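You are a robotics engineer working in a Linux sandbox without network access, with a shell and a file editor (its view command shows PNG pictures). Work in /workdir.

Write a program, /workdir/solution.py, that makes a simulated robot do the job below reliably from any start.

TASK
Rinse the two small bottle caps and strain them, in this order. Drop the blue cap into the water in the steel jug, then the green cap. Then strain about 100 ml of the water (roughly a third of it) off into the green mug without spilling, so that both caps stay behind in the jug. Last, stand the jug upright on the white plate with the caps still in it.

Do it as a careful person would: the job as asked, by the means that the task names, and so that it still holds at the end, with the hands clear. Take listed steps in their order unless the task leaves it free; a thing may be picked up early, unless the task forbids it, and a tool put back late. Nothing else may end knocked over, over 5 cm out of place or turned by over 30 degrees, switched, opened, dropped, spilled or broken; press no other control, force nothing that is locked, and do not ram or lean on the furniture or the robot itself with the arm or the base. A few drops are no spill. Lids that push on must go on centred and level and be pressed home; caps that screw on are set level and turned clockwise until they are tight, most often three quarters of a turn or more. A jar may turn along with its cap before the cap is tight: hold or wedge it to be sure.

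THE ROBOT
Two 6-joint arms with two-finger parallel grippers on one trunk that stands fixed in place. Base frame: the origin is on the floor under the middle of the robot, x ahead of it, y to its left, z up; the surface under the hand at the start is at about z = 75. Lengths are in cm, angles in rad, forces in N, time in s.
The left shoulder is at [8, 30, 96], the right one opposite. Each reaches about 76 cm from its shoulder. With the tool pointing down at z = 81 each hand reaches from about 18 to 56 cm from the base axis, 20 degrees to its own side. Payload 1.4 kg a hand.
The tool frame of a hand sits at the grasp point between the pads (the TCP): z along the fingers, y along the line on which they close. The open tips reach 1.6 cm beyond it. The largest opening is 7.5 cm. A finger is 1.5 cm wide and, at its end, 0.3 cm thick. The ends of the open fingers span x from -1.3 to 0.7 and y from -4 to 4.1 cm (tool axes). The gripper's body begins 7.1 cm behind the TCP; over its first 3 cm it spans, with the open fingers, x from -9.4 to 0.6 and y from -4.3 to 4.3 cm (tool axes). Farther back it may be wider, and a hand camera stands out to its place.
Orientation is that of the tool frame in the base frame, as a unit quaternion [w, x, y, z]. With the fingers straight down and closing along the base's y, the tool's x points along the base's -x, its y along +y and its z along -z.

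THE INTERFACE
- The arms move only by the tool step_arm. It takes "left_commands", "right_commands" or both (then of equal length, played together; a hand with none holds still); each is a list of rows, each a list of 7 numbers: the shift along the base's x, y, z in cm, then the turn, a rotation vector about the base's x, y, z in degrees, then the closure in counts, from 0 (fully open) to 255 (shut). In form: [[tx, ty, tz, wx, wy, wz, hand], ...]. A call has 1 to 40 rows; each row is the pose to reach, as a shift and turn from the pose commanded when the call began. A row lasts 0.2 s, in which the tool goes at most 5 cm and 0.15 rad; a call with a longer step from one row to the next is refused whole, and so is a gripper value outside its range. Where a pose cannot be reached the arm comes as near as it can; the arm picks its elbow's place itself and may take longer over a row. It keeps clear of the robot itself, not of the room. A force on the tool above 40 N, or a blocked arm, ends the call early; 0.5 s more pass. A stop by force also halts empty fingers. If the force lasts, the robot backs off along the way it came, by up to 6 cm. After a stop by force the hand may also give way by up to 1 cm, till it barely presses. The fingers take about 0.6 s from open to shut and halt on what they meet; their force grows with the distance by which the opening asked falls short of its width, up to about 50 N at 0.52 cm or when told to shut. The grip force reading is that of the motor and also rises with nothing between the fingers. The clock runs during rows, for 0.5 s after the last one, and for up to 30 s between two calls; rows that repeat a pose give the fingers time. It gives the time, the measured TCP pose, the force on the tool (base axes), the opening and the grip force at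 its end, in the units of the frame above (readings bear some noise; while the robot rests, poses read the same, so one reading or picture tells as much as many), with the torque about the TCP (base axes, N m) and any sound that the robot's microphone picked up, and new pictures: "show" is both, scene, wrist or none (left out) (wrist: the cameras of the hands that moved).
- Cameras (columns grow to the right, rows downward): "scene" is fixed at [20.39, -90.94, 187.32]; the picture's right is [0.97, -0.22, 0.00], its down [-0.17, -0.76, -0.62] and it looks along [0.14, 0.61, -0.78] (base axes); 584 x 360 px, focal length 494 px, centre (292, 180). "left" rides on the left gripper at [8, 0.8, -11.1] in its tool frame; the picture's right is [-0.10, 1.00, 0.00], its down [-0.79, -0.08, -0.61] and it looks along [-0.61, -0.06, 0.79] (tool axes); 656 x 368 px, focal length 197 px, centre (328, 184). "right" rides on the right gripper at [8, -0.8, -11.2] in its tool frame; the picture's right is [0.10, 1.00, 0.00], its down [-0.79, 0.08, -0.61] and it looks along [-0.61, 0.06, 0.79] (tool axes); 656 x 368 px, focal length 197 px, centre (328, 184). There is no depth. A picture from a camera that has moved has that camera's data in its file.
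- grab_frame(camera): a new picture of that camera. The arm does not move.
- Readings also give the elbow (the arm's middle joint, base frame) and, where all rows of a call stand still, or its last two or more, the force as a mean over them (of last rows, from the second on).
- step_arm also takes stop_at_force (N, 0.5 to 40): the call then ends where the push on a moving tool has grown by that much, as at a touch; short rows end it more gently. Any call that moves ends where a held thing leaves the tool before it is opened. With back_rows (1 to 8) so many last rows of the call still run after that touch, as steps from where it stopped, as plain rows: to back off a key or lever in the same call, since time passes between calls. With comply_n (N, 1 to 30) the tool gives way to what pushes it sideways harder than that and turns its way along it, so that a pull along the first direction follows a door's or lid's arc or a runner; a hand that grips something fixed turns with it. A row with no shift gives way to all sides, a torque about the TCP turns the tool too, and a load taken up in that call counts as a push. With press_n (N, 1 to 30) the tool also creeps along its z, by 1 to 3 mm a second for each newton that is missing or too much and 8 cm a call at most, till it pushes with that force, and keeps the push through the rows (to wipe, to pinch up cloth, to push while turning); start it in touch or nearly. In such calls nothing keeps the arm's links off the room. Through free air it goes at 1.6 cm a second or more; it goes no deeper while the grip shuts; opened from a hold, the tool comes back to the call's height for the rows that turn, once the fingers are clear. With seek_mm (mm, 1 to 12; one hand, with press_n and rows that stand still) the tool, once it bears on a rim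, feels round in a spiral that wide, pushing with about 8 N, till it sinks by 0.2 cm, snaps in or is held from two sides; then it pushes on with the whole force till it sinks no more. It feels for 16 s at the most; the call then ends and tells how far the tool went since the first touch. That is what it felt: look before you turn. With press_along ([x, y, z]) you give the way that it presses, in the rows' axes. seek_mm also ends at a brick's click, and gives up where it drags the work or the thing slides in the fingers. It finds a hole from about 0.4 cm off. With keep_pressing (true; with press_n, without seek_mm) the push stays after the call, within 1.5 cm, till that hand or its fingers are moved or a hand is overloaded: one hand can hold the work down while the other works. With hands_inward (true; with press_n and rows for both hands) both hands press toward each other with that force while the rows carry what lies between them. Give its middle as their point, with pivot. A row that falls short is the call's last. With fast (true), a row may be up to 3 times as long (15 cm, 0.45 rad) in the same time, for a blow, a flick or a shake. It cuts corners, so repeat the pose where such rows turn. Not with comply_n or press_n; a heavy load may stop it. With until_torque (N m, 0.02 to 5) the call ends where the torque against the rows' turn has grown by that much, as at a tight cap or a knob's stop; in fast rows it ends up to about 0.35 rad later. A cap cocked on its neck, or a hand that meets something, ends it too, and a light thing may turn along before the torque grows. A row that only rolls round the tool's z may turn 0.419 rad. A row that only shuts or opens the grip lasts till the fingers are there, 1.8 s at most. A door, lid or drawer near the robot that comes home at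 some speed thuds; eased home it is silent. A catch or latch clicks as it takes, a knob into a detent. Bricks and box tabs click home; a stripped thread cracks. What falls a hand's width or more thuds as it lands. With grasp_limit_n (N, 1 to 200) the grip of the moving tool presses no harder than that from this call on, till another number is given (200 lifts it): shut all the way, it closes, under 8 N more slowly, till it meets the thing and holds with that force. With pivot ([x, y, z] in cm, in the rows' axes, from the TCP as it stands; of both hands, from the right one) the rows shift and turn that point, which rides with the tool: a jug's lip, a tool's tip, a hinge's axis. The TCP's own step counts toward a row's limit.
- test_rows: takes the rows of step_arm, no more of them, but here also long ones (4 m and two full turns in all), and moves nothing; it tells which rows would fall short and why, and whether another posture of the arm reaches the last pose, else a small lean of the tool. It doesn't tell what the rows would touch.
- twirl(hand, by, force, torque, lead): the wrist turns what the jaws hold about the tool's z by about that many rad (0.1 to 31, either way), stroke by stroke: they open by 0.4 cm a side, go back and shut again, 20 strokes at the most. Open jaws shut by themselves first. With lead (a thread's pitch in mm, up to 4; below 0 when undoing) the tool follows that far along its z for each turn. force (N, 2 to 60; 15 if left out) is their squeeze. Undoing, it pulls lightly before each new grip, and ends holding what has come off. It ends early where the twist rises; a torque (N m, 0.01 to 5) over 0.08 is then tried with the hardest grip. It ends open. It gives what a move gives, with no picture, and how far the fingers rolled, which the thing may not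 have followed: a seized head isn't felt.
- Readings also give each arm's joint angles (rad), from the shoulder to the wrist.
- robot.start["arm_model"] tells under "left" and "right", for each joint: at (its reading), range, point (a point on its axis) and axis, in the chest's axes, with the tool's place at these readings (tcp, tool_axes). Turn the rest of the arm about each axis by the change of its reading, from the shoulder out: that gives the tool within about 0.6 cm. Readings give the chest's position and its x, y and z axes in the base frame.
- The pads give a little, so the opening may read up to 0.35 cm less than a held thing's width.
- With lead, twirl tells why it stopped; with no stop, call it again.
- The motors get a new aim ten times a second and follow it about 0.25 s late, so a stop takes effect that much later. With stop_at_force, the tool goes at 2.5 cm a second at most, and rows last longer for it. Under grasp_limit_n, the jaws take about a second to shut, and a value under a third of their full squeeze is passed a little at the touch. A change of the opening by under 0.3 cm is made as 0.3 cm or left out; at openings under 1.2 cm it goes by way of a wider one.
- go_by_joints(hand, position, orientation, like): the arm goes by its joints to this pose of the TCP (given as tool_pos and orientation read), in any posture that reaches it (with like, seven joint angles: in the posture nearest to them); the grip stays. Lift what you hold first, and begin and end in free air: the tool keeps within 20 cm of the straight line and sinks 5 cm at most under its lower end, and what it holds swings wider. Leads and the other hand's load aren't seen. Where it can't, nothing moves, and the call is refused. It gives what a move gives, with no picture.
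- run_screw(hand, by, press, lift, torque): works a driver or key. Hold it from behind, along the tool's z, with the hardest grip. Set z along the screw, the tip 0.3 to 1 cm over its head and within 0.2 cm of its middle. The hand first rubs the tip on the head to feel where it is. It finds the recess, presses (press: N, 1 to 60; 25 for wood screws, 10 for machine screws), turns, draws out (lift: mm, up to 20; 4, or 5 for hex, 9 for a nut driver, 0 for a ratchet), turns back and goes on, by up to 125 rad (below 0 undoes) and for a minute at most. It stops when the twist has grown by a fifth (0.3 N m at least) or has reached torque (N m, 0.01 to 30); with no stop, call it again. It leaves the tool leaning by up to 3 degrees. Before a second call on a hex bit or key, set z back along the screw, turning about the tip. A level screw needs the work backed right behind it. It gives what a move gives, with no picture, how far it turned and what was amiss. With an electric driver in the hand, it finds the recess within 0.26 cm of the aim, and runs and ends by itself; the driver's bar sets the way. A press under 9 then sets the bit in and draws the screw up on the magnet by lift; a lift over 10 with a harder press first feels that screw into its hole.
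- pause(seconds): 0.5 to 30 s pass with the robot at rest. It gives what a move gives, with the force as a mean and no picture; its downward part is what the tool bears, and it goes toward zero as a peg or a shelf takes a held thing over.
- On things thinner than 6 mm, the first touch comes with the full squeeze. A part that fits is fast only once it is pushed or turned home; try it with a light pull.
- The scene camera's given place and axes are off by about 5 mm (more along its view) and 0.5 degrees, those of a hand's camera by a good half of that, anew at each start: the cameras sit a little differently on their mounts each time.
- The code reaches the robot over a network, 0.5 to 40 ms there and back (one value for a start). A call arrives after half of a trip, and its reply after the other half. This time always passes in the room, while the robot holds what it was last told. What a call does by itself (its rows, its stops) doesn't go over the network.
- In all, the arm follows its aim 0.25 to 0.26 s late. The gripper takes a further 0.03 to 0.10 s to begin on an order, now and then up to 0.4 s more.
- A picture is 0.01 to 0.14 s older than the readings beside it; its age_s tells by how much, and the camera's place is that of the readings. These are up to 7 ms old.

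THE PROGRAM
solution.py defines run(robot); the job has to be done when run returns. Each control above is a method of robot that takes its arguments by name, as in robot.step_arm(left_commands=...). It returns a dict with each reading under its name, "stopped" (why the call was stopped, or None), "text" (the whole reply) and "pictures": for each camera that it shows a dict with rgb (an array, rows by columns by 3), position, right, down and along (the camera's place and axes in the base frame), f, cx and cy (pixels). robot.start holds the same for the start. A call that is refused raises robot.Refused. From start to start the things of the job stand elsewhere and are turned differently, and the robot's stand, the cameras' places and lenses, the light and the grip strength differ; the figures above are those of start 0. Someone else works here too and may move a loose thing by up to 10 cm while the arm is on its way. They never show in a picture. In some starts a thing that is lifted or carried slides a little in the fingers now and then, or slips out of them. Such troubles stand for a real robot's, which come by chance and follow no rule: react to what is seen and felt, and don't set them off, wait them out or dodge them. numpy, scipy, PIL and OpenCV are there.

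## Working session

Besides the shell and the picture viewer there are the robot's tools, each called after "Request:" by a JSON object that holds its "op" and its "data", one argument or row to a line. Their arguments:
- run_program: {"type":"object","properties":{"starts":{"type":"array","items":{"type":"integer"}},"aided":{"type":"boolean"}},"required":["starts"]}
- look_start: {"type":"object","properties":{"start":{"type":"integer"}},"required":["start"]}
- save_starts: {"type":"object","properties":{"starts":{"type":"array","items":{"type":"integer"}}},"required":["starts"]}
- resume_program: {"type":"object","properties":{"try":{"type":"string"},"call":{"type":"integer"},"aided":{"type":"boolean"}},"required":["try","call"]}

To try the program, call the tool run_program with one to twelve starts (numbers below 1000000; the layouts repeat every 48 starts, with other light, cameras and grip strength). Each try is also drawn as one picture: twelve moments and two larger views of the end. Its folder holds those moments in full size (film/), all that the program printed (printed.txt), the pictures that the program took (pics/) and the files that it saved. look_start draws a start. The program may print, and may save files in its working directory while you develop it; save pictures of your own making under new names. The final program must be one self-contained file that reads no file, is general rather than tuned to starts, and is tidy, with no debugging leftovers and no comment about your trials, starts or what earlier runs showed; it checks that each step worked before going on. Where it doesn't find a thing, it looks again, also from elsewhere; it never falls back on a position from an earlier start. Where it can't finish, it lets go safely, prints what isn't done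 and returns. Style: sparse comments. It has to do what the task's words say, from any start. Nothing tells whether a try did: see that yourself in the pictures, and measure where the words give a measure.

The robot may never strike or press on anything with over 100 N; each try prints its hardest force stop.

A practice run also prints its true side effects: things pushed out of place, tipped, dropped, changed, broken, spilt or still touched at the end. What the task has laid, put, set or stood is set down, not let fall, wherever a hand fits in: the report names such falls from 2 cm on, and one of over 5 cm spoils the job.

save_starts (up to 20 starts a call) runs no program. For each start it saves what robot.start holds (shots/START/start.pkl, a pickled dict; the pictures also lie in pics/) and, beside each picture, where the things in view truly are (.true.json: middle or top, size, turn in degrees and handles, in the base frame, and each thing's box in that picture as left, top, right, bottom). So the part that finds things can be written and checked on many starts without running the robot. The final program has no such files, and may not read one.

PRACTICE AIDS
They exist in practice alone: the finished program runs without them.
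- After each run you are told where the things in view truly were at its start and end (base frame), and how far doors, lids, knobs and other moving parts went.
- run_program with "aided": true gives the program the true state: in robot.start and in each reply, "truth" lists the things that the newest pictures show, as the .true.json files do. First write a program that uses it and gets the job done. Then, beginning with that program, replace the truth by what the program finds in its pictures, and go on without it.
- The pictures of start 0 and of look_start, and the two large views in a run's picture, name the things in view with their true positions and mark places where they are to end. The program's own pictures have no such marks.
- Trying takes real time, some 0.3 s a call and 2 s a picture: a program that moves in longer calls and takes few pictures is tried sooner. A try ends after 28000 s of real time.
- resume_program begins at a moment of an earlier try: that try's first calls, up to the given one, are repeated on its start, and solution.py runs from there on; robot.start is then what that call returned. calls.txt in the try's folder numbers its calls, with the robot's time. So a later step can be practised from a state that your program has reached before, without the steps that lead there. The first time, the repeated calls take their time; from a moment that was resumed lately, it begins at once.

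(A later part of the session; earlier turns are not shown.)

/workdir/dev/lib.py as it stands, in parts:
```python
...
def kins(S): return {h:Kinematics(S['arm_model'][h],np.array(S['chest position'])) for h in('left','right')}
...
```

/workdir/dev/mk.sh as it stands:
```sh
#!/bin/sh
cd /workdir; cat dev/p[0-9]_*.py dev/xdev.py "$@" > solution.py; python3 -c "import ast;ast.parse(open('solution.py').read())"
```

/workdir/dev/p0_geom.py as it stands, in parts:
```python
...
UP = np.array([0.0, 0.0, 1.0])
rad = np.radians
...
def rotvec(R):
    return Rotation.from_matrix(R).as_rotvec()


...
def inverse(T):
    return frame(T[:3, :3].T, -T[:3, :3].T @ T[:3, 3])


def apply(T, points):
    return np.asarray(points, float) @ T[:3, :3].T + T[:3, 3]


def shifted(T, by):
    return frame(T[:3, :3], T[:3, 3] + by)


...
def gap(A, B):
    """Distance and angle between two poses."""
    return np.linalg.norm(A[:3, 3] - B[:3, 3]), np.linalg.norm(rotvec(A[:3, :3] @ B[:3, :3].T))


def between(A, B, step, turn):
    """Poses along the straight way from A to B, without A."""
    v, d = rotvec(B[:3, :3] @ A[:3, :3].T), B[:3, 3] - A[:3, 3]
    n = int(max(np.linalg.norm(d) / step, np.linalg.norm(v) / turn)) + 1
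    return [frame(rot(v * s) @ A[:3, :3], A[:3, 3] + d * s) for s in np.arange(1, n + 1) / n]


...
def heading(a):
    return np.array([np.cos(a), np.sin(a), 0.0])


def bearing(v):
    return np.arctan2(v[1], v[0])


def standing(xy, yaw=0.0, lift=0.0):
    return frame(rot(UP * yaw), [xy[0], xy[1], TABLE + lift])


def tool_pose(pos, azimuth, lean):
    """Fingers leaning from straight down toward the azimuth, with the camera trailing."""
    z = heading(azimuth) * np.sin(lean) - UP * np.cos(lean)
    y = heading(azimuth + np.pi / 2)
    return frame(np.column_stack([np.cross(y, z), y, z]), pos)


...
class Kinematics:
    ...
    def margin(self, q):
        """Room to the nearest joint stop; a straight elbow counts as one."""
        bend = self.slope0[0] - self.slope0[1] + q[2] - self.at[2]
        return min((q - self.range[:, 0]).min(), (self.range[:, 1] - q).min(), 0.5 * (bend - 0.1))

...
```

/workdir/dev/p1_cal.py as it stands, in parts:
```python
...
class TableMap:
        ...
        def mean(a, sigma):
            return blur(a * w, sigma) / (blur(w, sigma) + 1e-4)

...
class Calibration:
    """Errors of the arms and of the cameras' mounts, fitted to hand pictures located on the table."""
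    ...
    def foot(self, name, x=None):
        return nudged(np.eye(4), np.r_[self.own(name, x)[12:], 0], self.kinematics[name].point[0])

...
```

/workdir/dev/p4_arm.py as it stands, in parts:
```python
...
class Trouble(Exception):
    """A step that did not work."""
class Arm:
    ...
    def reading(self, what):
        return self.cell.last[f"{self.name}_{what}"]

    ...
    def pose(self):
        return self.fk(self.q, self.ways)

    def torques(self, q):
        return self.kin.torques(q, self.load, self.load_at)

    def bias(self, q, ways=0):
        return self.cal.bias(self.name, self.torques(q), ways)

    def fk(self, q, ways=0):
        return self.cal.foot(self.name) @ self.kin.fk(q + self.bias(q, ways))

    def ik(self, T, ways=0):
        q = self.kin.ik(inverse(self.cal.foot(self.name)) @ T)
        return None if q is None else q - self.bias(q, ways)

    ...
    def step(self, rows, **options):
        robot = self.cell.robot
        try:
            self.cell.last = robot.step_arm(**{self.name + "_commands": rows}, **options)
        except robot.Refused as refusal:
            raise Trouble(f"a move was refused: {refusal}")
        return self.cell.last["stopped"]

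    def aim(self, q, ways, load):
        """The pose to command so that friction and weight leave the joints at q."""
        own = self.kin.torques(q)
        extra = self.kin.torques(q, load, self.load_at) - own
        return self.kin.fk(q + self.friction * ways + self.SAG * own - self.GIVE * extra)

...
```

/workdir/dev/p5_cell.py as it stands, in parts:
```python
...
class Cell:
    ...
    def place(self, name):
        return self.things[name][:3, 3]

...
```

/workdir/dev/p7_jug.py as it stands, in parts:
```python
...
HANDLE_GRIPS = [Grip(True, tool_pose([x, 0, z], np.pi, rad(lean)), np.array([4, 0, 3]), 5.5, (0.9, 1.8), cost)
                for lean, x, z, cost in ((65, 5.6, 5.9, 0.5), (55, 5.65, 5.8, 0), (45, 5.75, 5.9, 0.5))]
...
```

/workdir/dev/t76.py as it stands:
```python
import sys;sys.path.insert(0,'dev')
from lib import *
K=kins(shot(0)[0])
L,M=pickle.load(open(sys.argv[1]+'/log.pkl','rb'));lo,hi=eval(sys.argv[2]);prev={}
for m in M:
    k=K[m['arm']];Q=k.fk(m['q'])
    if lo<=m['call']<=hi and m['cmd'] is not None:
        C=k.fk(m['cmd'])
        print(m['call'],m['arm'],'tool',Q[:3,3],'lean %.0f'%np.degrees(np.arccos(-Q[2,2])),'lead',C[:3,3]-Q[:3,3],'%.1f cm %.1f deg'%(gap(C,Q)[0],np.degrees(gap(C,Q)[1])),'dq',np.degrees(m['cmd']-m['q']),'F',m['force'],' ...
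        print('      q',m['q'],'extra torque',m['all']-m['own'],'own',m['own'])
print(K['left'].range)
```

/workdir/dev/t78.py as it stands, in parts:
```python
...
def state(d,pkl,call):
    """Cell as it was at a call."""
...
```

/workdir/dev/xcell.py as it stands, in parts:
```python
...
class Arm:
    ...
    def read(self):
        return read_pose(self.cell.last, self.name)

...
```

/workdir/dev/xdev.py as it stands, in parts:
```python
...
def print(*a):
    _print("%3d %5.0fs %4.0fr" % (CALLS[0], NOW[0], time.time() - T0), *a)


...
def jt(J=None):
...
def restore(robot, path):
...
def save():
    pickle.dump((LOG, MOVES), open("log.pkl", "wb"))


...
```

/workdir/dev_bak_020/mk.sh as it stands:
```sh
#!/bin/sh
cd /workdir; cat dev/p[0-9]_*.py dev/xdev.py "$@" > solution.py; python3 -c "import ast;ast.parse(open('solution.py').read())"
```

```bash
cd /workdir; grep -n "blocked" -B3 -A3 runs/024_start31/printed.txt | cut -c1-200 | head -20; cat > dev/x15.py <<'E'


def run(robot):
    cell = restore(robot, "/workdir/runs/026_start23/s2.pkl")
    arm = cell.arms["right"]
    M = {m["call"]: m for m in pickle.load(open("/workdir/runs/026_start23/log.pkl", "rb"))[1]}
    arm.command, arm.closure, arm.load, arm.ways = arm.kin.fk(M[118]["cmd"]), 255, 0.0, M[118]["ways"]
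    arm.load_at = apply(inverse(HANDLE_GRIPS[0].pose), [0, 0, 4])
    T = arm.pose
    side = heading(bearing(T[:3, 2]) + np.pi / 2)
    air = [False]

    def go(tag, poses, loads=None, still=0, both=False, **options):
        C0, Q0 = arm.command, arm.pose
        q, ways = arm.q, arm.ways
        aims = []
        for P, load in zip(poses, [0.48] * len(poses) if loads is None else loads):
            arm.load = load
            goal = arm.ik(P, ways)
            q, ways = goal, np.clip(ways + (goal - q) / 0.002, -1, 1)
            aims += between(aims[-1] if aims else C0, arm.aim(q, ways, load), 4.8, 0.145)
        aims += aims[-1:] * still
        rows = [np.r_[A[:3, 3] - C0[:3, 3], np.degrees(rotvec(A[:3, :3] @ C0[:3, :3].T))].tolist() + [255] for A in aims]
        if both:
            options["left_commands"] = [[0] * 7] * len(rows)
        arm.ways = ways
        try:
            stopped = arm.step(rows, **options)
        except Trouble as e:
            print(tag, e)
            return
        arm.command = arm.kin.fk(q) if stopped else aims[-1]
        print(tag, "BLOCKED" if stopped else "ok", "rows", len(rows), "cmd %.1f moved %.1f" % (gap(C0, aims[-1])[0], gap(Q0, arm.pose)[0]), "at", arm.pose[:3, 3] - T[:3, 3],
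              "lead read %.1f true %.1f" % (gap(aims[-1], arm.kin.fk(arm.q))[0], gap(aims[-1], arm.pose)[0]), jt())
        air[0] = not stopped
        return stopped

    def down():
        go("  down", between(arm.pose, T, 0.5, 0.03) + [T] * 6, np.r_[[0.48 * air[0]] * len(between(arm.pose, T, 0.5, 0.03)), np.linspace(0.48 * air[0], 0, 6)])
        air[0] = False

    def lift(tag, height, still=0):
        z = np.r_[np.linspace(0.1, 0.8, 8), np.linspace(1.1, height, 5)]
        return go(tag, [shifted(T, UP * h) for h in z], 0.48 * np.minimum(z / 0.8, 1), still)

    def up():
        if not air[0]:
            down()
            lift("  lift", 5.5)

    def by(d, n=1):
        P = arm.pose
        return [shifted(P, np.array(d) * (i + 1) / n) for i in range(n)]

    try:
        lift("A lift 3.5 moving", 3.5)
        down()
        lift("B lift 5.5 still", 5.5, 4)
        up()
        stopped = arm.step([[0] * 6 + [255]] * 3)
        print("C zero", stopped)
        if stopped:
            air[0] = False
        up(); go("D side 4 still", by(-4 * side + UP * 0.3, 3), still=4)
        up(); go("E up .3 fast", by(UP * 0.3 + side * 0.3), still=3, fast=True)
        up(); go("F side .3 comply", by(UP * 0.1 - side * 0.3), still=3, comply_n=30)
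        up(); go("G side .3 stop", by(UP * 0.1 + side * 0.3), still=3, stop_at_force=40)
        up(); go("H side .3 nostill", by(UP * 0.1 - side * 0.3))
        up(); go("I side .3 still", by(UP * 0.1 + side * 0.3), still=3)
        up(); go("J side 1 nostill", by(UP * 0.1 - side * 1.0))
        up(); go("K side 1 still", by(UP * 0.1 + side * 1.0), still=3)
        up(); go("L down .3 nostill", by(-UP * 0.3))
        up(); go("M up .3 nostill", by(UP * 0.3))
        down()
    finally:
        save()
E
dev/mk.sh dev/x15.py
```

```text
7- 98   223s  325r plan pour_options left handle lean 55 at 0 (array([ 48., -16.]), 140) 1.3s
8- 99   231s  335r >> Jug  take left
9-108   247s  364r    shut left 1.21 50.1
10:109   251s  386r    [ None stopped in row 14 (left hand): the arm was blocked; the commanded pose is now the measured one ]
11-110   252s  395r    relax left lead [-0.13 -0.07 -0.48] went [ 0.25 -0.11  0.48] [-0.3, 0.2, 0.2] true [46.9, -12.0, 81.4] yaw 114.0 tilt 10 (call 110)
12:113   257s  406r trouble: the left arm was stopped: stopped in row 14 (left hand): the arm was blocked; the commanded pose is now the measured one
13-114   264s  418r >> Jug  strain
14-114   264s  418r >> Cell  study mug
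15-116   269s  429r    find [5] mug 0.69 [ 52.62 -30.42] [-1.01 -0.54  0.75]
```

Request:
{"op": "resume_program", "data": {
  "try": "026_start23",
  "call": 118,
  "aided": true
}}

```text
start 23: the program ran to its end; ended at 324 s after 19 calls; force stops 0; side effects: milk jug is still touched; picture: runs/028_start23/film.png
truly, at the start (base frame, cm): lid middle [42.0, 22.6, 75.6], turned -90.0 degrees; steel milk jug middle [49.8, 12.0, 80.5], turned -113.0 degrees; lid middle [36.0, 1.6, 75.5], turned -90.0 degrees; mug middle [57.8, -10.2, 79.7], turned -17.0 degrees; side plate middle [74.5, 26.1, 76.0], turned 42.0 degrees
truly, at the end (base frame, cm): steel milk jug middle [50.6, 11.7, 80.5], turned -120.0 degrees; mug middle [64.8, -10.4, 79.7], turned -17.0 degrees; side plate middle [74.5, 26.1, 76.0], turned 42.0 degrees
commanded pose is now the measured one ]
106   300s  122r   lift BLOCKED rows 13 cmd 13.4 moved 2.6 at [-1.46 -1.85  0.88] lead read 12.3 true 16.1 true [48.1, 10.6, 81.1] yaw -119.0 tilt 7 (call 106)
107   302s  142r    [ None stopped in row 3 (right hand): the arm was blocked; the commanded pose is now the measured one ]
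107   302s  142r C zero stopped in row 3 (right hand): the arm was blocked; the commanded pose is now the measured one
108   305s  163r   down ok rows 12 cmd 6.5 moved 2.8 at [ 0.25  0.04 -0.33] lead read 0.6 true 3.5 true [49.9, 12.2, 80.5] yaw -118.0 tilt 1 (call 108)
109   308s  177r   lift ok rows 13 cmd 13.4 moved 3.3 at [-1.52 -1.88  1.68] lead read 11.6 true 15.4 true [48.0, 10.6, 81.9] yaw -119.0 tilt 5 (call 109)
110   310s  192r D side 4 still ok rows 8 cmd 7.4 moved 3.7 at [ 1.27 -4.08  0.75] lead read 6.8 true 10.4 true [50.8, 8.5, 81.1] yaw -118.0 tilt 6 (call 110)
111   312s  198r E up .3 fast ok rows 4 cmd 1.2 moved 0.2 at [ 1.16 -4.    0.6 ] lead read 6.3 true 10.0 true [50.8, 8.5, 81.1] yaw -118.0 tilt 6 (call 111)
112   313s  203r F side .3 comply ok rows 4 cmd 0.7 moved 0.0 at [ 1.13 -4.01  0.59] lead read 6.3 true 10.0 true [50.8, 8.5, 81.1] yaw -118.0 tilt 6 (call 112)
113   314s  209r G side .3 stop ok rows 4 cmd 0.8 moved 0.1 at [ 1.12 -3.94  0.58] lead read 6.1 true 9.8 true [50.7, 8.5, 81.0] yaw -118.0 tilt 5 (call 113)
114   315s  212r H side .3 nostill ok rows 1 cmd 0.7 moved 0.1 at [ 1.18 -4.04  0.57] lead read 6.4 true 10.1 true [50.7, 8.5, 81.0] yaw -117.0 tilt 5 (call 114)
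115   316s  216r I side .3 still ok rows 4 cmd 0.7 moved 0.1 at [ 1.1  -4.01  0.5 ] lead read 6.2 true 10.0 true [50.7, 8.5, 81.0] yaw -117.0 tilt 5 (call 115)
116   317s  219r J side 1 nostill ok rows 1 cmd 1.7 moved 0.4 at [ 1.51 -4.04  0.42] lead read 5.6 true 9.2 true [51.0, 8.6, 81.0] yaw -116.0 tilt 5 (call 116)
117   318s  223r K side 1 still ok rows 4 cmd 2.0 moved 0.5 at [ 1.13 -3.79  0.3 ] lead read 6.3 true 10.1 true [50.8, 8.6, 80.9] yaw -118.0 tilt 4 (call 117)
118   319s  225r L down .3 nostill ok rows 1 cmd 1.5 moved 0.2 at [ 1.24 -3.73  0.16] lead read 5.1 true 8.8 true [50.9, 8.7, 80.8] yaw -118.0 tilt 3 (call 118)
119   320s  228r M up .3 nostill ok rows 1 cmd 1.6 moved 0.1 at [ 1.25 -3.8   0.15] lead read 6.5 true 10.3 true [50.9, 8.7, 80.8] yaw -118.0 tilt 3 (call 119)
120   324s  244r   down ok rows 15 cmd 8.2 moved 3.5 at [ 0.81 -0.37 -0.33] lead read 1.2 true 3.5 true [50.6, 11.7, 80.5] yaw -120.0 tilt 1 (call 120)
```

```bash
cd /workdir; cut -c1-220 runs/028_start23/printed.txt | head -9; python3 dev/t76.py runs/028_start23 100,112 | cut -c1-200
```

```text
102   287s   22r    [ None stopped in row 13 (right hand): the arm was blocked; the commanded pose is now the measured one ]
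102   287s   22r A lift 3.5 moving BLOCKED rows 13 cmd 11.3 moved 1.7 at [-1.07 -1.18  0.51] lead read 10.5 true 14.3 true [48.5, 11.3, 80.9] yaw -119.0 tilt 5 (call 102)
103   289s   53r   down ok rows 10 cmd 4.6 moved 1.4 at [-0.11 -0.28 -0.09] lead read 0.6 true 3.0 true [49.4, 12.0, 80.5] yaw -117.0 tilt 0 (call 103)
104   294s   77r    [ None stopped in row 17 (right hand): the arm was blocked; the commanded pose is now the measured one ]
104   294s   77r B lift 5.5 still BLOCKED rows 17 cmd 13.6 moved 2.4 at [-1.52 -1.89  0.97] lead read 12.3 true 16.1 true [48.0, 10.5, 81.2] yaw -119.0 tilt 7 (call 104)
105   297s  103r   down ok rows 13 cmd 6.5 moved 2.7 at [ 0.14  0.01 -0.11] lead read 0.6 true 3.4 true [49.7, 12.2, 80.5] yaw -118.0 tilt 1 (call 105)
106   300s  122r    [ None stopped in row 13 (right hand): the arm was blocked; the commanded pose is now the measured one ]
106   300s  122r   lift BLOCKED rows 13 cmd 13.4 moved 2.6 at [-1.46 -1.85  0.88] lead read 12.3 true 16.1 true [48.1, 10.6, 81.1] yaw -119.0 tilt 7 (call 106)
107   302s  142r    [ None stopped in row 3 (right hand): the arm was blocked; the commanded pose is now the measured one ]
102 right tool [45.81  9.05 84.75] lean 67 lead [2.52 2.35 9.9 ] 10.5 cm 17.4 deg dq [ -0.37  -4.46  -2.35 -10.47  -1.98  -0.16] F [-0.1, 0.2, -1.7] load 0.48 w 1.27
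      q [ 0.7   0.68  1.94 -0.62  1.29 -0.15] extra torque [0.   2.78 2.   1.18 0.11 0.  ] own [0.   9.62 4.6  1.18 0.05 0.  ]
103 right tool [46.45  9.64 83.86] lean 71 lead [ 0.05  0.06 -0.54] 0.5 cm 0.7 deg dq [-0.01  0.94 -0.44 -0.22  0.03  0.57] F [-5.8, -4.1, 5.0] load 0.00 w 1.27
      q [ 0.7   0.74  1.95 -0.78  1.26 -0.16] extra torque [0. 0. 0. 0. 0. 0.] own [0.   9.77 4.33 1.2  0.05 0.  ]
104 right tool [45.45  8.39 85.09] lean 64 lead [ 2.78  2.91 11.6 ] 12.3 cm 19.9 deg dq [ -0.24  -5.33  -3.13 -11.43  -2.35   0.22] F [0.0, 1.2, -1.9] load 0.48 w 1.27
      q [ 0.7   0.64  1.94 -0.54  1.29 -0.15] extra torque [0.   2.74 2.   1.14 0.12 0.  ] own [0.   9.5  4.71 1.16 0.05 0.  ]
105 right tool [46.47 10.12 83.87] lean 72 lead [-0.41  0.24 -0.38] 0.6 cm 1.4 deg dq [ 0.25  0.25 -0.32  0.98 -0.65  0.29] F [-4.6, -6.0, 7.1] load 0.00 w 1.27
      q [ 0.71  0.76  1.94 -0.8   1.28 -0.15] extra torque [0. 0. 0. 0. 0. 0.] own [0.   9.83 4.32 1.21 0.04 0.  ]
106 right tool [45.5   8.41 85.01] lean 65 lead [ 2.73  2.88 11.68] 12.3 cm 19.6 deg dq [ -0.12  -5.62  -3.25 -10.68  -2.01   0.21] F [-0.8, -0.6, -0.9] load 0.48 w 1.27
      q [ 0.7   0.64  1.94 -0.55  1.29 -0.15] extra torque [0.   2.74 1.99 1.15 0.12 0.  ] own [0.   9.51 4.69 1.16 0.06 0.  ]
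107 right tool [45.36  8.49 84.8 ] lean 64 lead [1.33 1.52 5.12] 5.5 cm 8.6 deg dq [ 0.01 -2.93 -1.26 -4.27 -1.08 -0.11] F [-1.1, 0.2, -0.8] load 0.48 w 1.27
      q [ 0.7   0.65  1.94 -0.55  1.28 -0.14] extra torque [0.   2.74 1.99 1.14 0.12 0.  ] own [0.   9.52 4.67 1.16 0.06 0.  ]
108 right tool [46.61 10.18 83.62] lean 71 lead [-0.54  0.17 -0.13] 0.6 cm 0.4 deg dq [ 0.48 -0.15  0.77 -0.62  0.03  0.17] F [-5.1, -5.7, 10.0] load 0.00 w 1.27
      q [ 0.7   0.76  1.93 -0.77  1.26 -0.15] extra torque [0. 0. 0. 0. 0. 0.] own [0.   9.91 4.36 1.2  0.05 0.  ]
109 right tool [45.41  8.35 85.85] lean 66 lead [ 2.83  2.95 10.84] 11.6 cm 18.5 deg dq [-0.12 -4.3  -4.22 -9.94 -1.95  0.33] F [3.6, 4.6, -7.6] load 0.48 w 1.27
      q [ 0.7   0.62  1.96 -0.56  1.28 -0.15] extra torque [0.   2.74 2.01 1.16 0.12 0.  ] own [0.   9.39 4.72 1.17 0.05 0.  ]
110 right tool [48.35  6.1  84.64] lean 64 lead [2.51 1.56 6.15] 6.8 cm 10.8 deg dq [-0.5  -2.43 -2.56 -5.93 -1.07  0.45] F [-4.7, -3.2, -0.9] load 0.48 w 1.27
      q [ 0.62  0.67  1.89 -0.49  1.21 -0.21] extra torque [0.   2.75 1.98 1.11 0.16 0.  ] own [0.   9.77 4.76 1.14 0.07 0.  ]
111 right tool [48.08  6.4  84.61] lean 64 lead [1.63 1.54 5.88] 6.3 cm 9.5 deg dq [ 0.09 -3.48 -1.27 -4.9  -0.63  0.4 ] F [1.6, 1.7, -2.0] load 0.48 w 1.27
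      q [ 0.62  0.67  1.89 -0.5   1.22 -0.21] extra torque [0.   2.75 1.98 1.11 0.16 0.01] own [0.   9.75 4.75 1.14 0.07 0.  ]
112 right tool [48.21  6.18 84.56] lean 64 lead [2.14 1.61 5.75] 6.3 cm 9.9 deg dq [-0.32 -2.44 -2.39 -5.14 -1.3   0.43] F [-1.8, -1.5, 0.1] load 0.48 w 1.27
      q [ 0.62  0.67  1.89 -0.5   1.21 -0.23] extra torque [0.   2.75 1.98 1.11 0.16 0.01] own [0.   9.75 4.74 1.14 0.07 0.  ]
[[-2.58  3.02]
 [-1.54  2.06]
 [ 0.03  3.05]
 [-1.54  1.54]
 [ 0.03  3.11]
 [-2.06  2.06]]
```

```bash
cd /workdir; python3 - <<'E'
s=open('dev/x15.py').read()
s=s.replace("arm.command = arm.kin.fk(q) if stopped else aims[-1]","arm.command = read if stopped else aims[-1]").replace("        C0, Q0 = arm.command, arm.pose\n","        C0, Q0, read = arm.command, arm.pose, arm.kin.fk(arm.q)\n")
s=s.replace('jt())\n        air','arm.reading("force"), jt())\n        air')
s=s[:s.index("    def up():")]+'''    def up():
        if not air[0]:
            go("  up", between(arm.pose, shifted(T, UP * 11), 1.5, 0.05), still=1)
            if not air[0]:
                raise Trouble("end")

    def by(d, n=1):
        P = arm.pose
        return [shifted(P, np.array(d) * (i + 1) / n) for i in range(n)]

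    try:
        if lift("lift 11", 11, 2):
            return
        up(); go("D side 6 still", by(-6 * side, 4), still=3)
        up(); go("D side 3 still", by(3 * side, 2), still=3)
        up(); go("F side .3 comply", by(side * 0.3), still=3, comply_n=30)
        up(); go("E side .3 fast", by(side * 0.3), still=3, fast=True)
        up(); go("G side .3 stop", by(side * 0.3), still=3, stop_at_force=40)
        up(); go("G side .3 torque", by(side * 0.3), still=3, until_torque=5)
        up(); go("H side .3 nostill", by(side * 0.3))
        up(); go("I side .3 still", by(side * 0.3), still=3)
        up(); go("K side 1 still", by(-side * 1.0), still=3)
        up(); go("L down 1", by(-UP * 1.0), still=1)
        up(); go("M up 1", by(UP * 1.0), still=1)
    except Trouble as e:
        print(e)
    finally:
        save()
'''
open('dev/x15.py','w').write(s)
E
dev/mk.sh dev/x15.py
```

```text
(no output)
```

Request:
{"op": "resume_program", "data": {
  "try": "026_start23",
  "call": 118,
  "aided": true
}}

```text
start 23: the program ran to its end; ended at 287 s after 1 calls; force stops 0; side effects: milk jug is still touched; picture: runs/029_start23/film.png
truly, at the start (base frame, cm): lid middle [42.0, 22.6, 75.6], turned -90.0 degrees; steel milk jug middle [49.8, 12.0, 80.5], turned -113.0 degrees; lid middle [36.0, 1.6, 75.5], turned -90.0 degrees; mug middle [57.8, -10.2, 79.7], turned -17.0 degrees; side plate middle [74.5, 26.1, 76.0], turned 42.0 degrees
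truly, at the end (base frame, cm): steel milk jug middle [48.0, 10.8, 86.9], turned -118.0 degrees; mug middle [64.8, -10.4, 79.7], turned -17.0 degrees; side plate middle [74.5, 26.1, 76.0], turned 42.0 degrees
102   287s   36r    [ None stopped in row 15 (right hand): the arm was blocked; the commanded pose is now the measured one ]
102   287s   36r lift 11 BLOCKED rows 15 cmd 18.8 moved 7.1 at [-1.54 -1.63  6.78] lead read 12.0 true 15.7 [0.1, 1.3, -2.5] true [48.0, 10.8, 86.9] yaw -118.0 tilt 8 (call 102)
```

```bash
cd /workdir; python3 - <<'E'
s=open('dev/x15.py').read()
s=s.replace("arm.command = read if stopped else aims[-1]","arm.command = arm.kin.fk(q) if stopped else aims[-1]")
s=s[:s.index("    def lift(")]+'''    def lift(tag, height, still=0, **options):
        z = np.r_[np.linspace(0.1, 0.8, 8), np.linspace(1.1, height, 8)]
        return go(tag, [shifted(T, UP * h) for h in z], 0.48 * np.minimum(z / 0.8, 1), still, **options)

    try:
        lift("lift 11 comply", 11, 1, comply_n=30)
        for k, options in enumerate([dict(comply_n=30), dict(fast=True), dict(stop_at_force=40), dict(until_torque=5), dict(both=True), dict(pivot=[0, 0, 1e-3]), dict(comply_n=30)]):
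            G = shifted(T, UP * 11 + side * (k % 2))
            if not go(str(options), between(arm.pose, G, 1.5, 0.05), still=1, **options):
                go("   again", [shifted(G, side * 0.3)], still=3, **options)
    except Trouble as e:
        print(e)
    finally:
        save()
'''
open('dev/x15.py','w').write(s)
E
dev/mk.sh dev/x15.py; cat > dev/t82.py <<'E'
import sys,re,glob,os;sys.path.insert(0,'dev')
from t78 import *
seen={}
for f in sorted(glob.glob('runs/0[12]*/s2.pkl')):
    S=pickle.load(open(f,'rb'));st=f.split('start')[1].split('/')[0]
    try:
        K=kins(S['start']);c=Calibration(K)
        if len(S['cal']['x'])!=len(c.x): continue
    except Exception as e: continue
    c.x=S['cal']['x'];off=np.zeros(3)
    if 'plate' not in S['truth']: continue
    off[:2]=S['things']['plate'][:2,3]-np.array(S['truth']['plate']['centre'][:2]);out=[]
    for h in K:
        k=K[h];sd=1 if h=='left' else -1
        for lean in (0,45,65):
            T=tool_pose(k.base+heading(-sd*0.5)*48+UP*84,-sd*0.5,rad(lean));q=k.ik(T)
            P=shifted(c.foot(h)@k.fk(q+c.bias(h,k.torques(q,0.48,[-3,0,5]),0)),-off)
            out.append('%5.1f'%(P[2,3]-T[2,3]))
        out.append('|')
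    seen[int(st)]=' '.join(out)
for s in sorted(seen): print(s,seen[s])
E
python3 dev/t82.py
```

```text
Traceback (most recent call last):
  File "/workdir/dev/t82.py", line 17, in <module>
    P=shifted(c.foot(h)@k.fk(q+c.bias(h,k.torques(q,0.48,[-3,0,5]),0)),-off)
                                        ~~~~~~~~~^^^^^^^^^^^^^^^^^
  File "/workdir/dev/p0_geom.py", line 174, in torques
    P, A, T = self.places(q)
              ~~~~~~~~~~~^^^
  File "/workdir/dev/p0_geom.py", line 168, in places
    chain = self.chain(q)
  File "/workdir/dev/p0_geom.py", line 130, in chain
    for p, a, d in zip(self.point, self.axis, q - self.at):
                                              ~~^~~~~~~~~
TypeError: unsupported operand type(s) for -: 'NoneType' and 'float'
```

Request:
{"op": "resume_program", "data": {
  "try": "026_start23",
  "call": 118,
  "aided": true
}}

```text
start 23: the program ran to its end; ended at 304 s after 8 calls; force stops 0; side effects: milk jug is still touched; picture: runs/030_start23/film.png
truly, at the start (base frame, cm): lid middle [42.0, 22.6, 75.6], turned -90.0 degrees; steel milk jug middle [49.8, 12.0, 80.5], turned -113.0 degrees; lid middle [36.0, 1.6, 75.5], turned -90.0 degrees; mug middle [57.8, -10.2, 79.7], turned -17.0 degrees; side plate middle [74.5, 26.1, 76.0], turned 42.0 degrees
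truly, at the end (base frame, cm): steel milk jug middle [47.5, 9.4, 85.6], turned -120.0 degrees; mug middle [64.8, -10.4, 79.7], turned -17.0 degrees; side plate middle [74.5, 26.1, 76.0], turned 42.0 degrees
102   288s   38r    [ None stopped in row 17 (right hand): the arm was blocked; the commanded pose is now the measured one ]
102   288s   38r lift 11 comply BLOCKED rows 17 cmd 18.8 moved 7.2 at [-1.46 -1.63  6.91] lead read 11.8 true 15.5 [0.2, -0.1, -2.3] true [48.0, 10.8, 86.9] yaw -118.0 tilt 8 (call 102)
103   290s   63r    [ None stopped in row 5 (right hand): the arm was blocked; the commanded pose is now the measured one ]
103   290s   63r {'comply_n': 30} BLOCKED rows 5 cmd 7.3 moved 0.6 at [-1.45 -2.    6.4 ] lead read 12.6 true 16.3 [0.6, 0.9, -1.8] true [48.0, 10.5, 86.4] yaw -119.0 tilt 9 (call 103)
104   292s   89r    [ None stopped in row 5 (right hand): the arm was blocked; the commanded pose is now the measured one ]
104   292s   89r {'fast': True} BLOCKED rows 5 cmd 7.5 moved 0.8 at [-2.11 -1.57  6.25] lead read 12.8 true 16.6 [1.0, 1.3, -1.7] true [47.3, 11.0, 86.2] yaw -119.0 tilt 9 (call 104)
105   296s  136r    [ None stopped in row 5 (right hand): the arm was blocked; the commanded pose is now the measured one ]
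105   296s  136r {'stop_at_force': 40} BLOCKED rows 5 cmd 7.5 moved 0.9 at [-1.54 -2.19  6.  ] lead read 13.1 true 16.8 [0.1, -0.6, -3.3] true [48.0, 10.2, 85.9] yaw -119.0 tilt 10 (call 105)
106   298s  160r    [ None stopped in row 5 (right hand): the arm was blocked; the commanded pose is now the measured one ]
106   298s  160r {'until_torque': 5} BLOCKED rows 5 cmd 7.5 moved 0.8 at [-2.15 -1.78  6.34] lead read 12.8 true 16.5 [-0.4, -0.3, -2.5] true [47.3, 10.6, 86.2] yaw -119.0 tilt 9 (call 106)
107   300s  186r    [ None stopped in row 5 (right hand): the arm was blocked; the commanded pose is now the measured one ]
107   300s  186r {'both': True} BLOCKED rows 5 cmd 7.5 moved 0.9 at [-1.72 -2.54  5.98] lead read 13.2 true 16.9 [-0.9, -0.8, -2.8] true [47.9, 9.8, 85.9] yaw -120.0 tilt 10 (call 107)
108   302s  209r    [ None stopped in row 5 (right hand): the arm was blocked; the commanded pose is now the measured one ]
108   302s  209r {'pivot': [0, 0, 0.001]} BLOCKED rows 5 cmd 7.5 moved 0.9 at [-2.58 -2.27  6.14] lead read 13.2 true 17.0 [0.4, -0.3, -1.1] true [46.9, 10.2, 85.9] yaw -120.0 tilt 10 (call 108)
109   304s  235r    [ None stopped in row 5 (right hand): the arm was blocked; the commanded pose is now the measured one ]
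109   304s  235r {'comply_n': 30} BLOCKED rows 5 cmd 7.0 moved 0.9 at [-2.09 -2.9   5.84] lead read 13.1 true 16.7 [0.0, 0.0, -2.6] true [47.5, 9.4, 85.6] yaw -120.0 tilt 11 (call 109)
```

```bash
cd /workdir; sed -i 's/\*48+UP\*84/*50+UP*82/; s/q=k.ik(T)$/q=k.ik(T)\n            if q is None: out.append("  nan");continue/' dev/t82.py; python3 dev/t82.py
```

```text
0   nan  -0.7  -0.9 |   nan  -0.1   0.0 |
1   nan  -0.7  -0.9 |   nan  -0.6  -0.7 |
2   nan   1.2   1.6 |   nan   1.0   1.5 |
3   nan  -0.1  -0.1 |   nan   0.4   0.5 |
7   nan  -0.1  -0.1 |   nan  -0.4  -0.4 |
8   nan  -0.0   0.1 |   nan   0.3   0.4 |
9   nan  -1.3  -1.7 |   nan  -0.9  -1.1 |
11   nan  -0.0   0.0 |   nan  -1.1  -1.4 |
12   nan  -0.5  -0.6 |   nan   0.2   0.4 |
13   nan  -1.1  -1.6 |   nan   0.0   0.0 |
17   nan  -0.9  -1.1 |   nan   0.5   0.6 |
20   nan   0.2   0.3 |   nan  -1.3  -1.9 |
23   nan  -1.1  -1.5 |   nan  -2.3  -3.2 |
26   nan  -1.4  -1.8 |   nan  -0.4  -0.4 |
30   nan   0.5   0.6 |   nan  -0.3  -0.3 |
31   nan  -1.2  -1.5 |   nan  -1.2  -1.7 |
33   nan  -0.7  -0.9 |   nan   0.5   0.8 |
```

```bash
cd /workdir; cat > dev/t83.py <<'E'
import sys;sys.path.insert(0,'dev')
from t78 import *
for d,h in (('runs/026_start23','right'),('runs/026_start23','left'),('runs/021_start31','left'),('runs/026_start12','right')):
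    cell,e=state(d,d+'/s2.pkl',100);arm=cell.arms[h]
    off=np.mean([a.fk(a.kin.at)[:3,3]-a.kin.home[:3,3] for a in cell.arms.values()],0)
    t=e['truth']['plate'];print(d,h,'home offs',[a.fk(a.kin.at)[:3,3]-a.kin.home[:3,3] for a in cell.arms.values()],'true frame off',cell.place('plate')[:2]-t['centre'][:2],np.degrees(arm.friction))
    for g in HANDLE_GRIPS:
        arm.load_at=apply(inverse(g.pose),[0,0,4]);arm.load=0.48
        for turn in (0,30,60):
            out=[]
            for r in (40,46,52,58,64,70):
                J=standing(arm.kin.base+heading(-arm.side*0.5)*r,-arm.side*0.5+np.pi+rad(turn),3.5);T=J@g.pose;q=arm.ik(T)
                if q is None or arm.kin.margin(q)<0: out.append('   -    ');continue
                w=np.sign(arm.torques(q))
                out.append('%.1f/%.1f '%tuple(gap(arm.aim(q,x,0.48),shifted(T,-off*[1,1,0]))[0] for x in (w,-w)))
            print(round(np.degrees(np.arccos(-g.pose[2,2]))),turn,*out)
E
python3 dev/t83.py
```

```text
runs/026_start23 right home offs [array([-1.35, -0.02,  0.1 ]), array([-1.95, -0.21,  0.19])] true frame off [-1.34 -0.33] [0.25 0.64 0.27 0.28 0.36 0.16]
65 0 7.3/8.6  7.7/9.2  8.2/9.8  8.8/10.6  9.4/11.4  10.1/12.2 
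65 30 4.9/6.3  5.6/7.2  6.4/8.0  7.1/8.9  7.9/9.9  8.7/10.8 
65 60 2.7/3.9  3.4/4.8  4.1/5.6  4.8/6.5     -        -    
55 0 6.8/8.2  7.2/8.7  7.7/9.4  8.2/10.1  8.9/10.8  9.6/11.7 
55 30 4.9/6.4  5.6/7.2  6.2/7.9  6.9/8.8  7.6/9.6  8.4/10.5 
55 60 2.8/4.1  3.5/4.9  4.1/5.8  4.8/6.6     -        -    
45 0 6.2/7.6  6.6/8.1  7.0/8.7  7.5/9.4  8.1/10.1  8.8/10.9 
45 30 4.8/6.3  5.3/7.0  5.9/7.7  6.5/8.4  7.2/9.2     -    
45 60 2.9/4.3  3.6/5.1  4.2/5.8  4.8/6.6     -        -    
runs/026_start23 left home offs [array([-1.35, -0.02,  0.1 ]), array([-1.95, -0.21,  0.19])] true frame off [-1.34 -0.33] [0.26 0.58 0.36 0.06 0.39 0.26]
65 0 5.4/6.7  5.8/7.2  6.3/7.9  6.8/8.6  7.5/9.3  8.2/10.2 
65 30 3.6/4.9  4.2/5.6  4.8/6.4  5.5/7.2  6.2/8.0  7.0/8.9 
65 60 2.0/3.3  2.5/3.9  3.0/4.6  3.7/5.4     -        -    
55 0 5.1/6.5  5.5/7.0  5.9/7.5  6.4/8.2  7.0/8.9  7.7/9.7 
55 30 3.7/5.1  4.2/5.7  4.8/6.3  5.3/7.1  6.0/7.8  6.6/8.6 
55 60 2.0/3.3  2.5/4.0  3.0/4.6  3.6/5.3     -        -    
45 0 4.6/6.0  5.0/6.5  5.4/7.0  5.9/7.6  6.4/8.2  7.0/8.9 
45 30 3.6/5.0  4.0/5.5  4.5/6.1  5.0/6.7  5.6/7.4     -    
45 60 2.0/3.4  2.4/3.9  3.0/4.6  3.5/5.2     -        -    
runs/021_start31 left home offs [array([-1.13, -0.53,  0.16]), array([-1.12, -0.43,  0.12])] true frame off [-0.87 -0.55] [0.21 0.5  0.25 0.19 0.33 0.24]
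65 0 5.8/6.9  6.2/7.5  6.7/8.1  7.3/8.8  8.0/9.6  8.7/10.4 
65 30 3.9/5.0  4.5/5.7  5.1/6.4  5.8/7.2  6.5/8.1  7.3/9.0 
65 60 3.1/4.1  3.5/4.7  4.0/5.3  4.6/6.0     -        -    
55 0 5.7/6.8  6.0/7.3  6.5/7.8  7.0/8.5  7.6/9.2  8.3/10.0 
55 30 4.2/5.3  4.7/5.9  5.2/6.5  5.8/7.2  6.5/8.0  7.1/8.8 
55 60 2.9/4.0  3.4/4.6  3.9/5.2  4.5/5.9     -        -    
45 0 5.3/6.4  5.6/6.8  6.0/7.4  6.5/7.9  7.1/8.6  7.6/9.2 
45 30 4.1/5.3  4.6/5.8  5.0/6.3  5.6/7.0  6.1/7.7     -    
45 60 2.8/3.9  3.3/4.5  3.8/5.1  4.3/5.7     -        -    
runs/026_start12 right home offs [array([ 0.1 , -0.18,  0.03]), array([ 0.47, -0.15,  0.04])] true frame off [ 0.14 -0.08] [0.23 0.51 0.13 0.22 0.32 0.34]
65 0 3.8/4.8  4.2/5.2  4.7/5.8  5.2/6.5  5.8/7.2  6.5/8.0 
65 30 2.2/3.1  2.7/3.8  3.3/4.4  3.9/5.2  4.6/6.0  5.4/6.8 
65 60 1.9/2.8  2.3/3.3  2.7/3.8  3.2/4.5     -        -    
55 0 3.7/4.7  4.0/5.1  4.4/5.6  4.9/6.2  5.5/6.8  6.1/7.6 
55 30 2.4/3.3  2.8/3.9  3.3/4.5  3.9/5.2  4.5/5.9  5.2/6.7 
55 60 1.7/2.6  2.1/3.1  2.5/3.7  3.1/4.3     -        -    
45 0 3.4/4.3  3.7/4.7  4.0/5.1  4.5/5.7  5.0/6.3  5.5/7.0 
45 30 2.4/3.3  2.7/3.8  3.2/4.3  3.7/4.9  4.2/5.6     -    
45 60 1.5/2.5  1.9/3.0  2.3/3.5  2.9/4.1     -        -    
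```

```bash
cd /workdir; cat dev/p2_plan.py; sed -n '/^class Calibration/,$p' dev/p1_cal.py; cat dev/plan_test.py
```

```text
# ---------------------------------------------------------------- shapes and free paths

CAP_SIZE = {"blue": (1.6, 1.3), "green": (1.35, 1.1)}
MUG_RADIUS, MUG_HEIGHT, MUG_BORE, MUG_FLOOR = 3.9, 9.5, 3.55, 0.85
PLATE_RADIUS, PLATE_HEIGHT, PLATE_FLOOR = 9.9, 2.0, 0.6
JUG_HEIGHT, JUG_MOUTH, JUG_FOOT, JUG_SPOUT = 11.0, 3.45, 4.3, 4.4
JUG_WALL, JUG_FLOOR, JUG_KG = 0.1, 0.3, 0.18
# The jug's and the mug's own x points to the handle.
STRAP_WIDTH, EAR_WIDTH = 1.5, 1.4
JUG_LIP = np.array([-JUG_SPOUT, 0, JUG_HEIGHT])
JUG_STRAP = np.array([[3.6, 0, 9.1], [4.5, 0, 9.55], [5.5, 0, 9.7], [6.5, 0, 9.5], [7.3, 0, 8.9], [7.85, 0, 8.0],
                      [8.0, 0, 7.2], [7.8, 0, 6.1], [7.2, 0, 5.0], [6.3, 0, 4.0], [5.3, 0, 3.35], [4.3, 0, 3.05]])
MUG_EAR = np.array([[4.3, 0, 7.9], [5.5, 0, 8.1], [6.7, 0, 7.3], [7.2, 0, 5.9], [6.9, 0, 4.4], [5.9, 0, 3.2],
                    [4.5, 0, 2.5]])
# Upright cylinders that enclose each thing: offset along its x, radius, height.
COLUMNS = {"jug": [(0, JUG_FOOT, 6), (0, 3.8, JUG_HEIGHT), (-3.4, 1.1, JUG_HEIGHT), (5, 1.1, 9.8), (7, 1.1, 9.6)],
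           "mug": [(0, MUG_RADIUS, MUG_HEIGHT), (5, 1.2, 8.7), (6.7, 1.1, 8.3)],
           "plate": [(0, PLATE_RADIUS, PLATE_HEIGHT)],
           "blue": [(0, *CAP_SIZE["blue"])], "green": [(0, *CAP_SIZE["green"])]}


def jug_radius(h):
    return np.maximum(JUG_FOOT - 0.09 * h, JUG_MOUTH)


JUG_SKIN = np.vstack([ring(jug_radius(h), h, 16) for h in (0, 2, 4, 6, 7.5, 9, JUG_HEIGHT)] + [JUG_LIP, JUG_STRAP])


def jug_rim(n):
    """Points on the rim and their outward directions."""
    a = (np.arange(n) + 0.5) * 2 * np.pi / n - np.pi
    a = a - 0.3 * np.sin(a)
    r = JUG_MOUTH - 0.06 + (JUG_SPOUT - JUG_MOUTH - 0.04) * np.exp(-(a / 0.38) ** 2)
    points = np.column_stack([-r * np.cos(a), r * np.sin(a), np.full(n, JUG_HEIGHT - 0.1)])
    out = np.cross(UP, np.roll(points, -1, axis=0) - np.roll(points, 1, axis=0))
    return points, out / np.linalg.norm(out, axis=1, keepdims=True)


def water_kept(J):
    """Millilitres that the jug can hold in this pose. Its narrow spout lets little out before the round rim would."""
    up = J[2, :3]
    level = (ring(JUG_MOUTH + 0.1, JUG_HEIGHT - 0.1, 180) @ up).min()
    z = np.arange(JUG_FLOOR + 0.025, JUG_HEIGHT, 0.05)
    r = jug_radius(z) - JUG_WALL
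    s = np.clip((level - up[2] * z) / (np.hypot(up[0], up[1]) + 1e-4) / r, -1, 1)
    return 0.05 * np.sum(r * r * (np.arccos(-s) + s * np.sqrt(1 - s * s)))


def drooped(angle):
    """The motion of a jug that slides by turning about the pads on its handle, spout downward."""
    return turned(np.eye(4), [0, -angle, 0], np.array([7.4, 0, 8.0]))


def hand_balls(width):
    """Balls (x, y, z, radius) that fill the hand and its camera, in the tool frame."""
    balls = [(x, s * (width / 2 + y), z, r) for s in (-1, 1)
             for x, y, z, r in ((0, 0.1, 0.9, 0.7), (-0.6, 0.2, -0.6, 1.1), (-1.2, 0.5, -2.6, 1.7), (-2.2, 0.9, -5.2, 2.6))]
    balls += [(x, y, -9, 2.3) for x in (-7.4, -4.4, -1.4) for y in (-3, 0, 3)]
    return np.array(balls + [(-4.4, 0, -12.5, 3.6), (3, 0, -12.3, 1.5), (8, 0, -11.3, 2.4)])


def hand_hulls(width):
    """Convex point sets that cover the hand in its own camera's picture."""
    finger = np.array([[0.75, 0, 1.6], [-0.7, 0, 1.6], [-4.7, 0, -4.3], [-6, 0, -7], [0.75, 0, -7], [0.75, 0.3, 1.6],
                       [0.75, 2.9, -5.0], [0.75, 2.6, -7], [-4.4, 3.6, -4.6], [-5.5, 3.2, -7]]) + [0, width / 2, 0]
    body = np.array([[x, y, z] for x in (-9.4, 0.6) for y in (-4.5, 4.5) for z in (-6.6, -12)])
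    return finger, finger * [1, -1, 1], body


def arm_balls(kin, q, width):
    """Balls for a whole arm, in the base frame."""
    P, _, T = kin.places(q)
    hand = hand_balls(width)
    wrist = apply(T, kin.wrist)
    links = np.vstack([np.linspace(P[1], P[2], 5)[2:], np.linspace(P[2], P[3], 6)[1:], wrist,
                       wrist + 4.5 * unit(P[4] - wrist)])
    return np.vstack([np.column_stack([apply(T, hand[:, :3]), hand[:, 3]]),
                      np.column_stack([links, np.full(len(links), 4.2)])])


class Obstacles:
    """Things on the table, the robot's own stand and the other arm."""

    def __init__(self, things, balls):
        self.columns = np.array([[*apply(T, [x, 0, 0])[:2], r, T[2, 3] + h]
                                 for name, T in things.items() for x, r, h in COLUMNS[name]] + [[0, 0, 6, 200]])
        self.balls = balls

    def room(self, balls):
        """Least distance of balls from anything but the table top."""
        P, r, C = balls[:, :3], balls[:, 3], self.columns
        side = np.linalg.norm(P[:, None, :2] - C[:, :2], axis=2) - C[:, 2]
        over = P[:, 2:] - C[:, 3]
        things = np.hypot(np.maximum(side, 0), np.maximum(over, 0)) + np.minimum(np.maximum(side, over), 0)
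        stand = np.maximum.reduce([P[:, 0] - 15, abs(P[:, 1]) - 45, P[:, 2] - 92])
        return min((np.minimum(things.min(axis=1), stand) - r).min(), self.from_arm(balls).min() - 1.5)

    def from_arm(self, balls):
        return np.linalg.norm(balls[:, None, :3] - self.balls[:, :3], axis=2) - self.balls[:, 3] - balls[:, 3:]


def headroom(balls):
    return (balls[:, 2] - balls[:, 3]).min() - TABLE


def route(start, goal, weights, slack, detour, tries=400):
    """Corners of a short path along which slack stays above zero, or no worse than at the nearer end."""
    ends = min(slack(start), 0), min(slack(goal), 0)

    def length(a, b):
        return np.linalg.norm((a - b) * weights)

    def free(a, b):
        steps = np.linspace(a, b, int(length(a, b) / 1.5) + 2)[1:-1]
        for x in steps[np.argsort(np.arange(len(steps)) % 4, kind="stable")]:
            allowed = min(0, ends[0] + 0.15 * length(x, start), ends[1] + 0.15 * length(x, goal))
            if slack(x) < allowed - 0.2:
                return False
        return True

    if free(start, goal):
        return [start, goal]
    dice = np.random.default_rng(0)
    vias = sorted((detour(dice) for _ in range(tries)), key=lambda v: length(start, v) + length(v, goal))
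    for branches in (0, 3):
        trees = [[start]], [[goal]]
        for via in (via for via in vias if slack(via) > 0):
            links = []
            for tree in trees:
                near = tree[:1] + sorted(tree[1:], key=lambda path: length(path[-1], via))[:branches]
                links.append(next((path + [via] for path in near if free(path[-1], via)), None))
                if links[-1]:
                    tree.append(links[-1])
            if all(links):
                return links[0] + links[1][-2::-1]
    return None
class Calibration:
    """Errors of the arms and of the cameras' mounts, fitted to hand pictures located on the table."""
    FLEX = np.array([0.0, 0.001, 0.001, 0.009, 0.009, 0.0])
    PLAY = np.array([-0.0025, -0.001, 0.0, 0.0, -0.0004, -0.0004])
    SLOP = np.array([0.0, 0.0, 0.0, 0.003, 0.0035, 0.0])
    # Per arm: joint offsets, camera shift and turn, shift and tilt of the arm's foot.
    ARM_SPREAD = [0.02] * 3 + [0.04] * 3 + [0.3] * 3 + [0.004] * 3 + [0.25] * 3 + [0.015] * 2
    # The scene camera's shift and turn, further flex, and the two arms.
    SPREAD = np.array([0.6] * 3 + [0.009] * 3 + [0.0007, 0.001, 0.004] + 2 * ARM_SPREAD)
    UNMODELLED = np.array([0.08] * 3 + [0.0025] * 3)

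    def __init__(self, kinematics):
        self.kinematics = kinematics
        self.x = np.zeros(len(self.SPREAD))
        self.shots = []
        self.scene = self.scene_given = self.map = None

    def begin(self, scene):
        self.scene, self.scene_given, self.map = scene, scene.pose, TableMap(scene)

    def own(self, name, x=None):
        x = self.x if x is None else x
        return x[9:26] if name == "left" else x[26:43]

    def bias(self, name, torques, ways, x=None):
        """True joint angles less those read; ways tells in which sense each joint last turned."""
        x = self.x if x is None else x
        flex = self.FLEX + np.r_[0, x[6:9], x[8], 0]
        return self.own(name, x)[:6] + flex * torques + self.SLOP * np.tanh(torques / 0.1) + self.PLAY * ways

    def mount(self, name, given, x=None):
        m = self.own(name, x)[6:12]
        return given @ frame(rot(m[3:]), m[:3])

    def foot(self, name, x=None):
        return nudged(np.eye(4), np.r_[self.own(name, x)[12:], 0], self.kinematics[name].point[0])

    def count(self, name):
        return sum(shot[0] == name for shot in self.shots)

    def doubt(self, name):
        n = self.count(name)
        return (1.2, 0.06) if n == 0 else (0.8, 0.03) if n < 5 else (0.4, 0.015)

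    def add(self, name, state, given_mount, pose, rays, points):
        keep = np.linspace(0, len(rays) - 1, min(len(rays), 50)).astype(int)
        rays, points = rays[keep], points[keep]
        tcp = (pose @ inverse(given_mount))[:3, 3]
        sway = np.array([(hit_plane(nudged(pose, d, tcp), rays, TABLE) - hit_plane(pose, rays, TABLE))[:, :2].ravel()
                         for d in np.diag(self.UNMODELLED)])
        weight = np.linalg.inv(np.linalg.cholesky(sway.T @ sway + 0.15 ** 2 * np.eye(sway.shape[1])))
        self.shots.append((name, state, given_mount, rays, apply(inverse(self.scene.pose), points), weight))

    def misses(self, x):
        scene = nudged(self.scene_given, x[:6], self.scene_given[:3, 3])
        out = [x / self.SPREAD]
        for name, (q, torques, ways), given, rays, scene_rays, weight in self.shots:
            tool = self.foot(name, x) @ self.kinematics[name].fk(q + self.bias(name, torques, ways, x))
            miss = hit_plane(tool @ self.mount(name, given, x), rays, TABLE) - hit_plane(scene, scene_rays, TABLE)
            out.append(weight @ miss[:, :2].ravel())
        return np.concatenate(out)

    def fit(self):
        steps = 3 if len(self.shots) < 12 else 2
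        self.x = least_squares(self.misses, self.x, x_scale=self.SPREAD, max_nfev=steps + 1, loss="soft_l1",
                               f_scale=2).x
        self.scene.pose = nudged(self.scene_given, self.x[:6], self.scene_given[:3, 3])
        self.map = TableMap(self.scene)
import sys;sys.path.insert(0,'dev')
from lib import *
import types
def tp(T,n):
    t=T[n];c=np.array(t['centre'])-heading(rad(t['yaw']))*(1.85 if n in('jug','mug') else 0);return standing(c,rad(t['yaw']))
def gname(grip):
    T = grip.pose
    return "%s%.0f@%.0f" % ("H" if grip.opening > 4 else "R", np.degrees(np.arccos(-T[2, 2])), np.degrees(bearing(T[:3, 3])))
def mk(s):
    d,T=shot(s);cell=Cell(types.SimpleNamespace(start=d));[cell.note(n,tp(T,n),[]) or cell.things.update({n:tp(T,n)}) for n in T];return cell
def story(cell):
    out=[]
    for n in('blue','green'):
        c,a,T,_=cheapest(Cap(cell,n).grasp_options(),n);out.append('%s %s%.0f c%.0f'%(n[0],a.name[0],np.degrees(np.arccos(-T[2,2])),c));del cell.things[n]
    jug=Jug(cell)
    for opt in(jug.pour_options,jug.plate_options):
        for _ in range(3):
            a,g,rest=jug.plan(opt);out.append(a.name[0]+gname(g))
            if rest is None:
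                jug.arm,jug.grip,jug.as_taken=a,g,g.pose;break
            cell.things['jug']=rest;jug.arm=None;out.append('->%s %.0f'%(rest[:2,3],np.degrees(bearing(rest[:3,0]))))
        c,p=cheapest(opt(a,g.pose),'x')
        if isinstance(p,Pour):
            out.append('POUR d%.0f az%.0f sk%.0f r%.1f c%.1f |'%(a.distance(cell.place('mug')),np.degrees(p.azimuth-a.outward(cell.place('mug'))),np.degrees(p.skew),p.rise,c));cell.things['jug']=pour_pose(cell.place('mug'),p,0)
        else: out.append('PLATE c%.1f'%c)
    return out
if __name__=='__main__':
  for s in eval(sys.argv[1]):
    t=time.time()
    try: print(s,*story(mk(s)),'%.0fs'%(time.time()-t),flush=True)
    except Trouble as e: print(s,'TROUBLE',e,flush=True)
```

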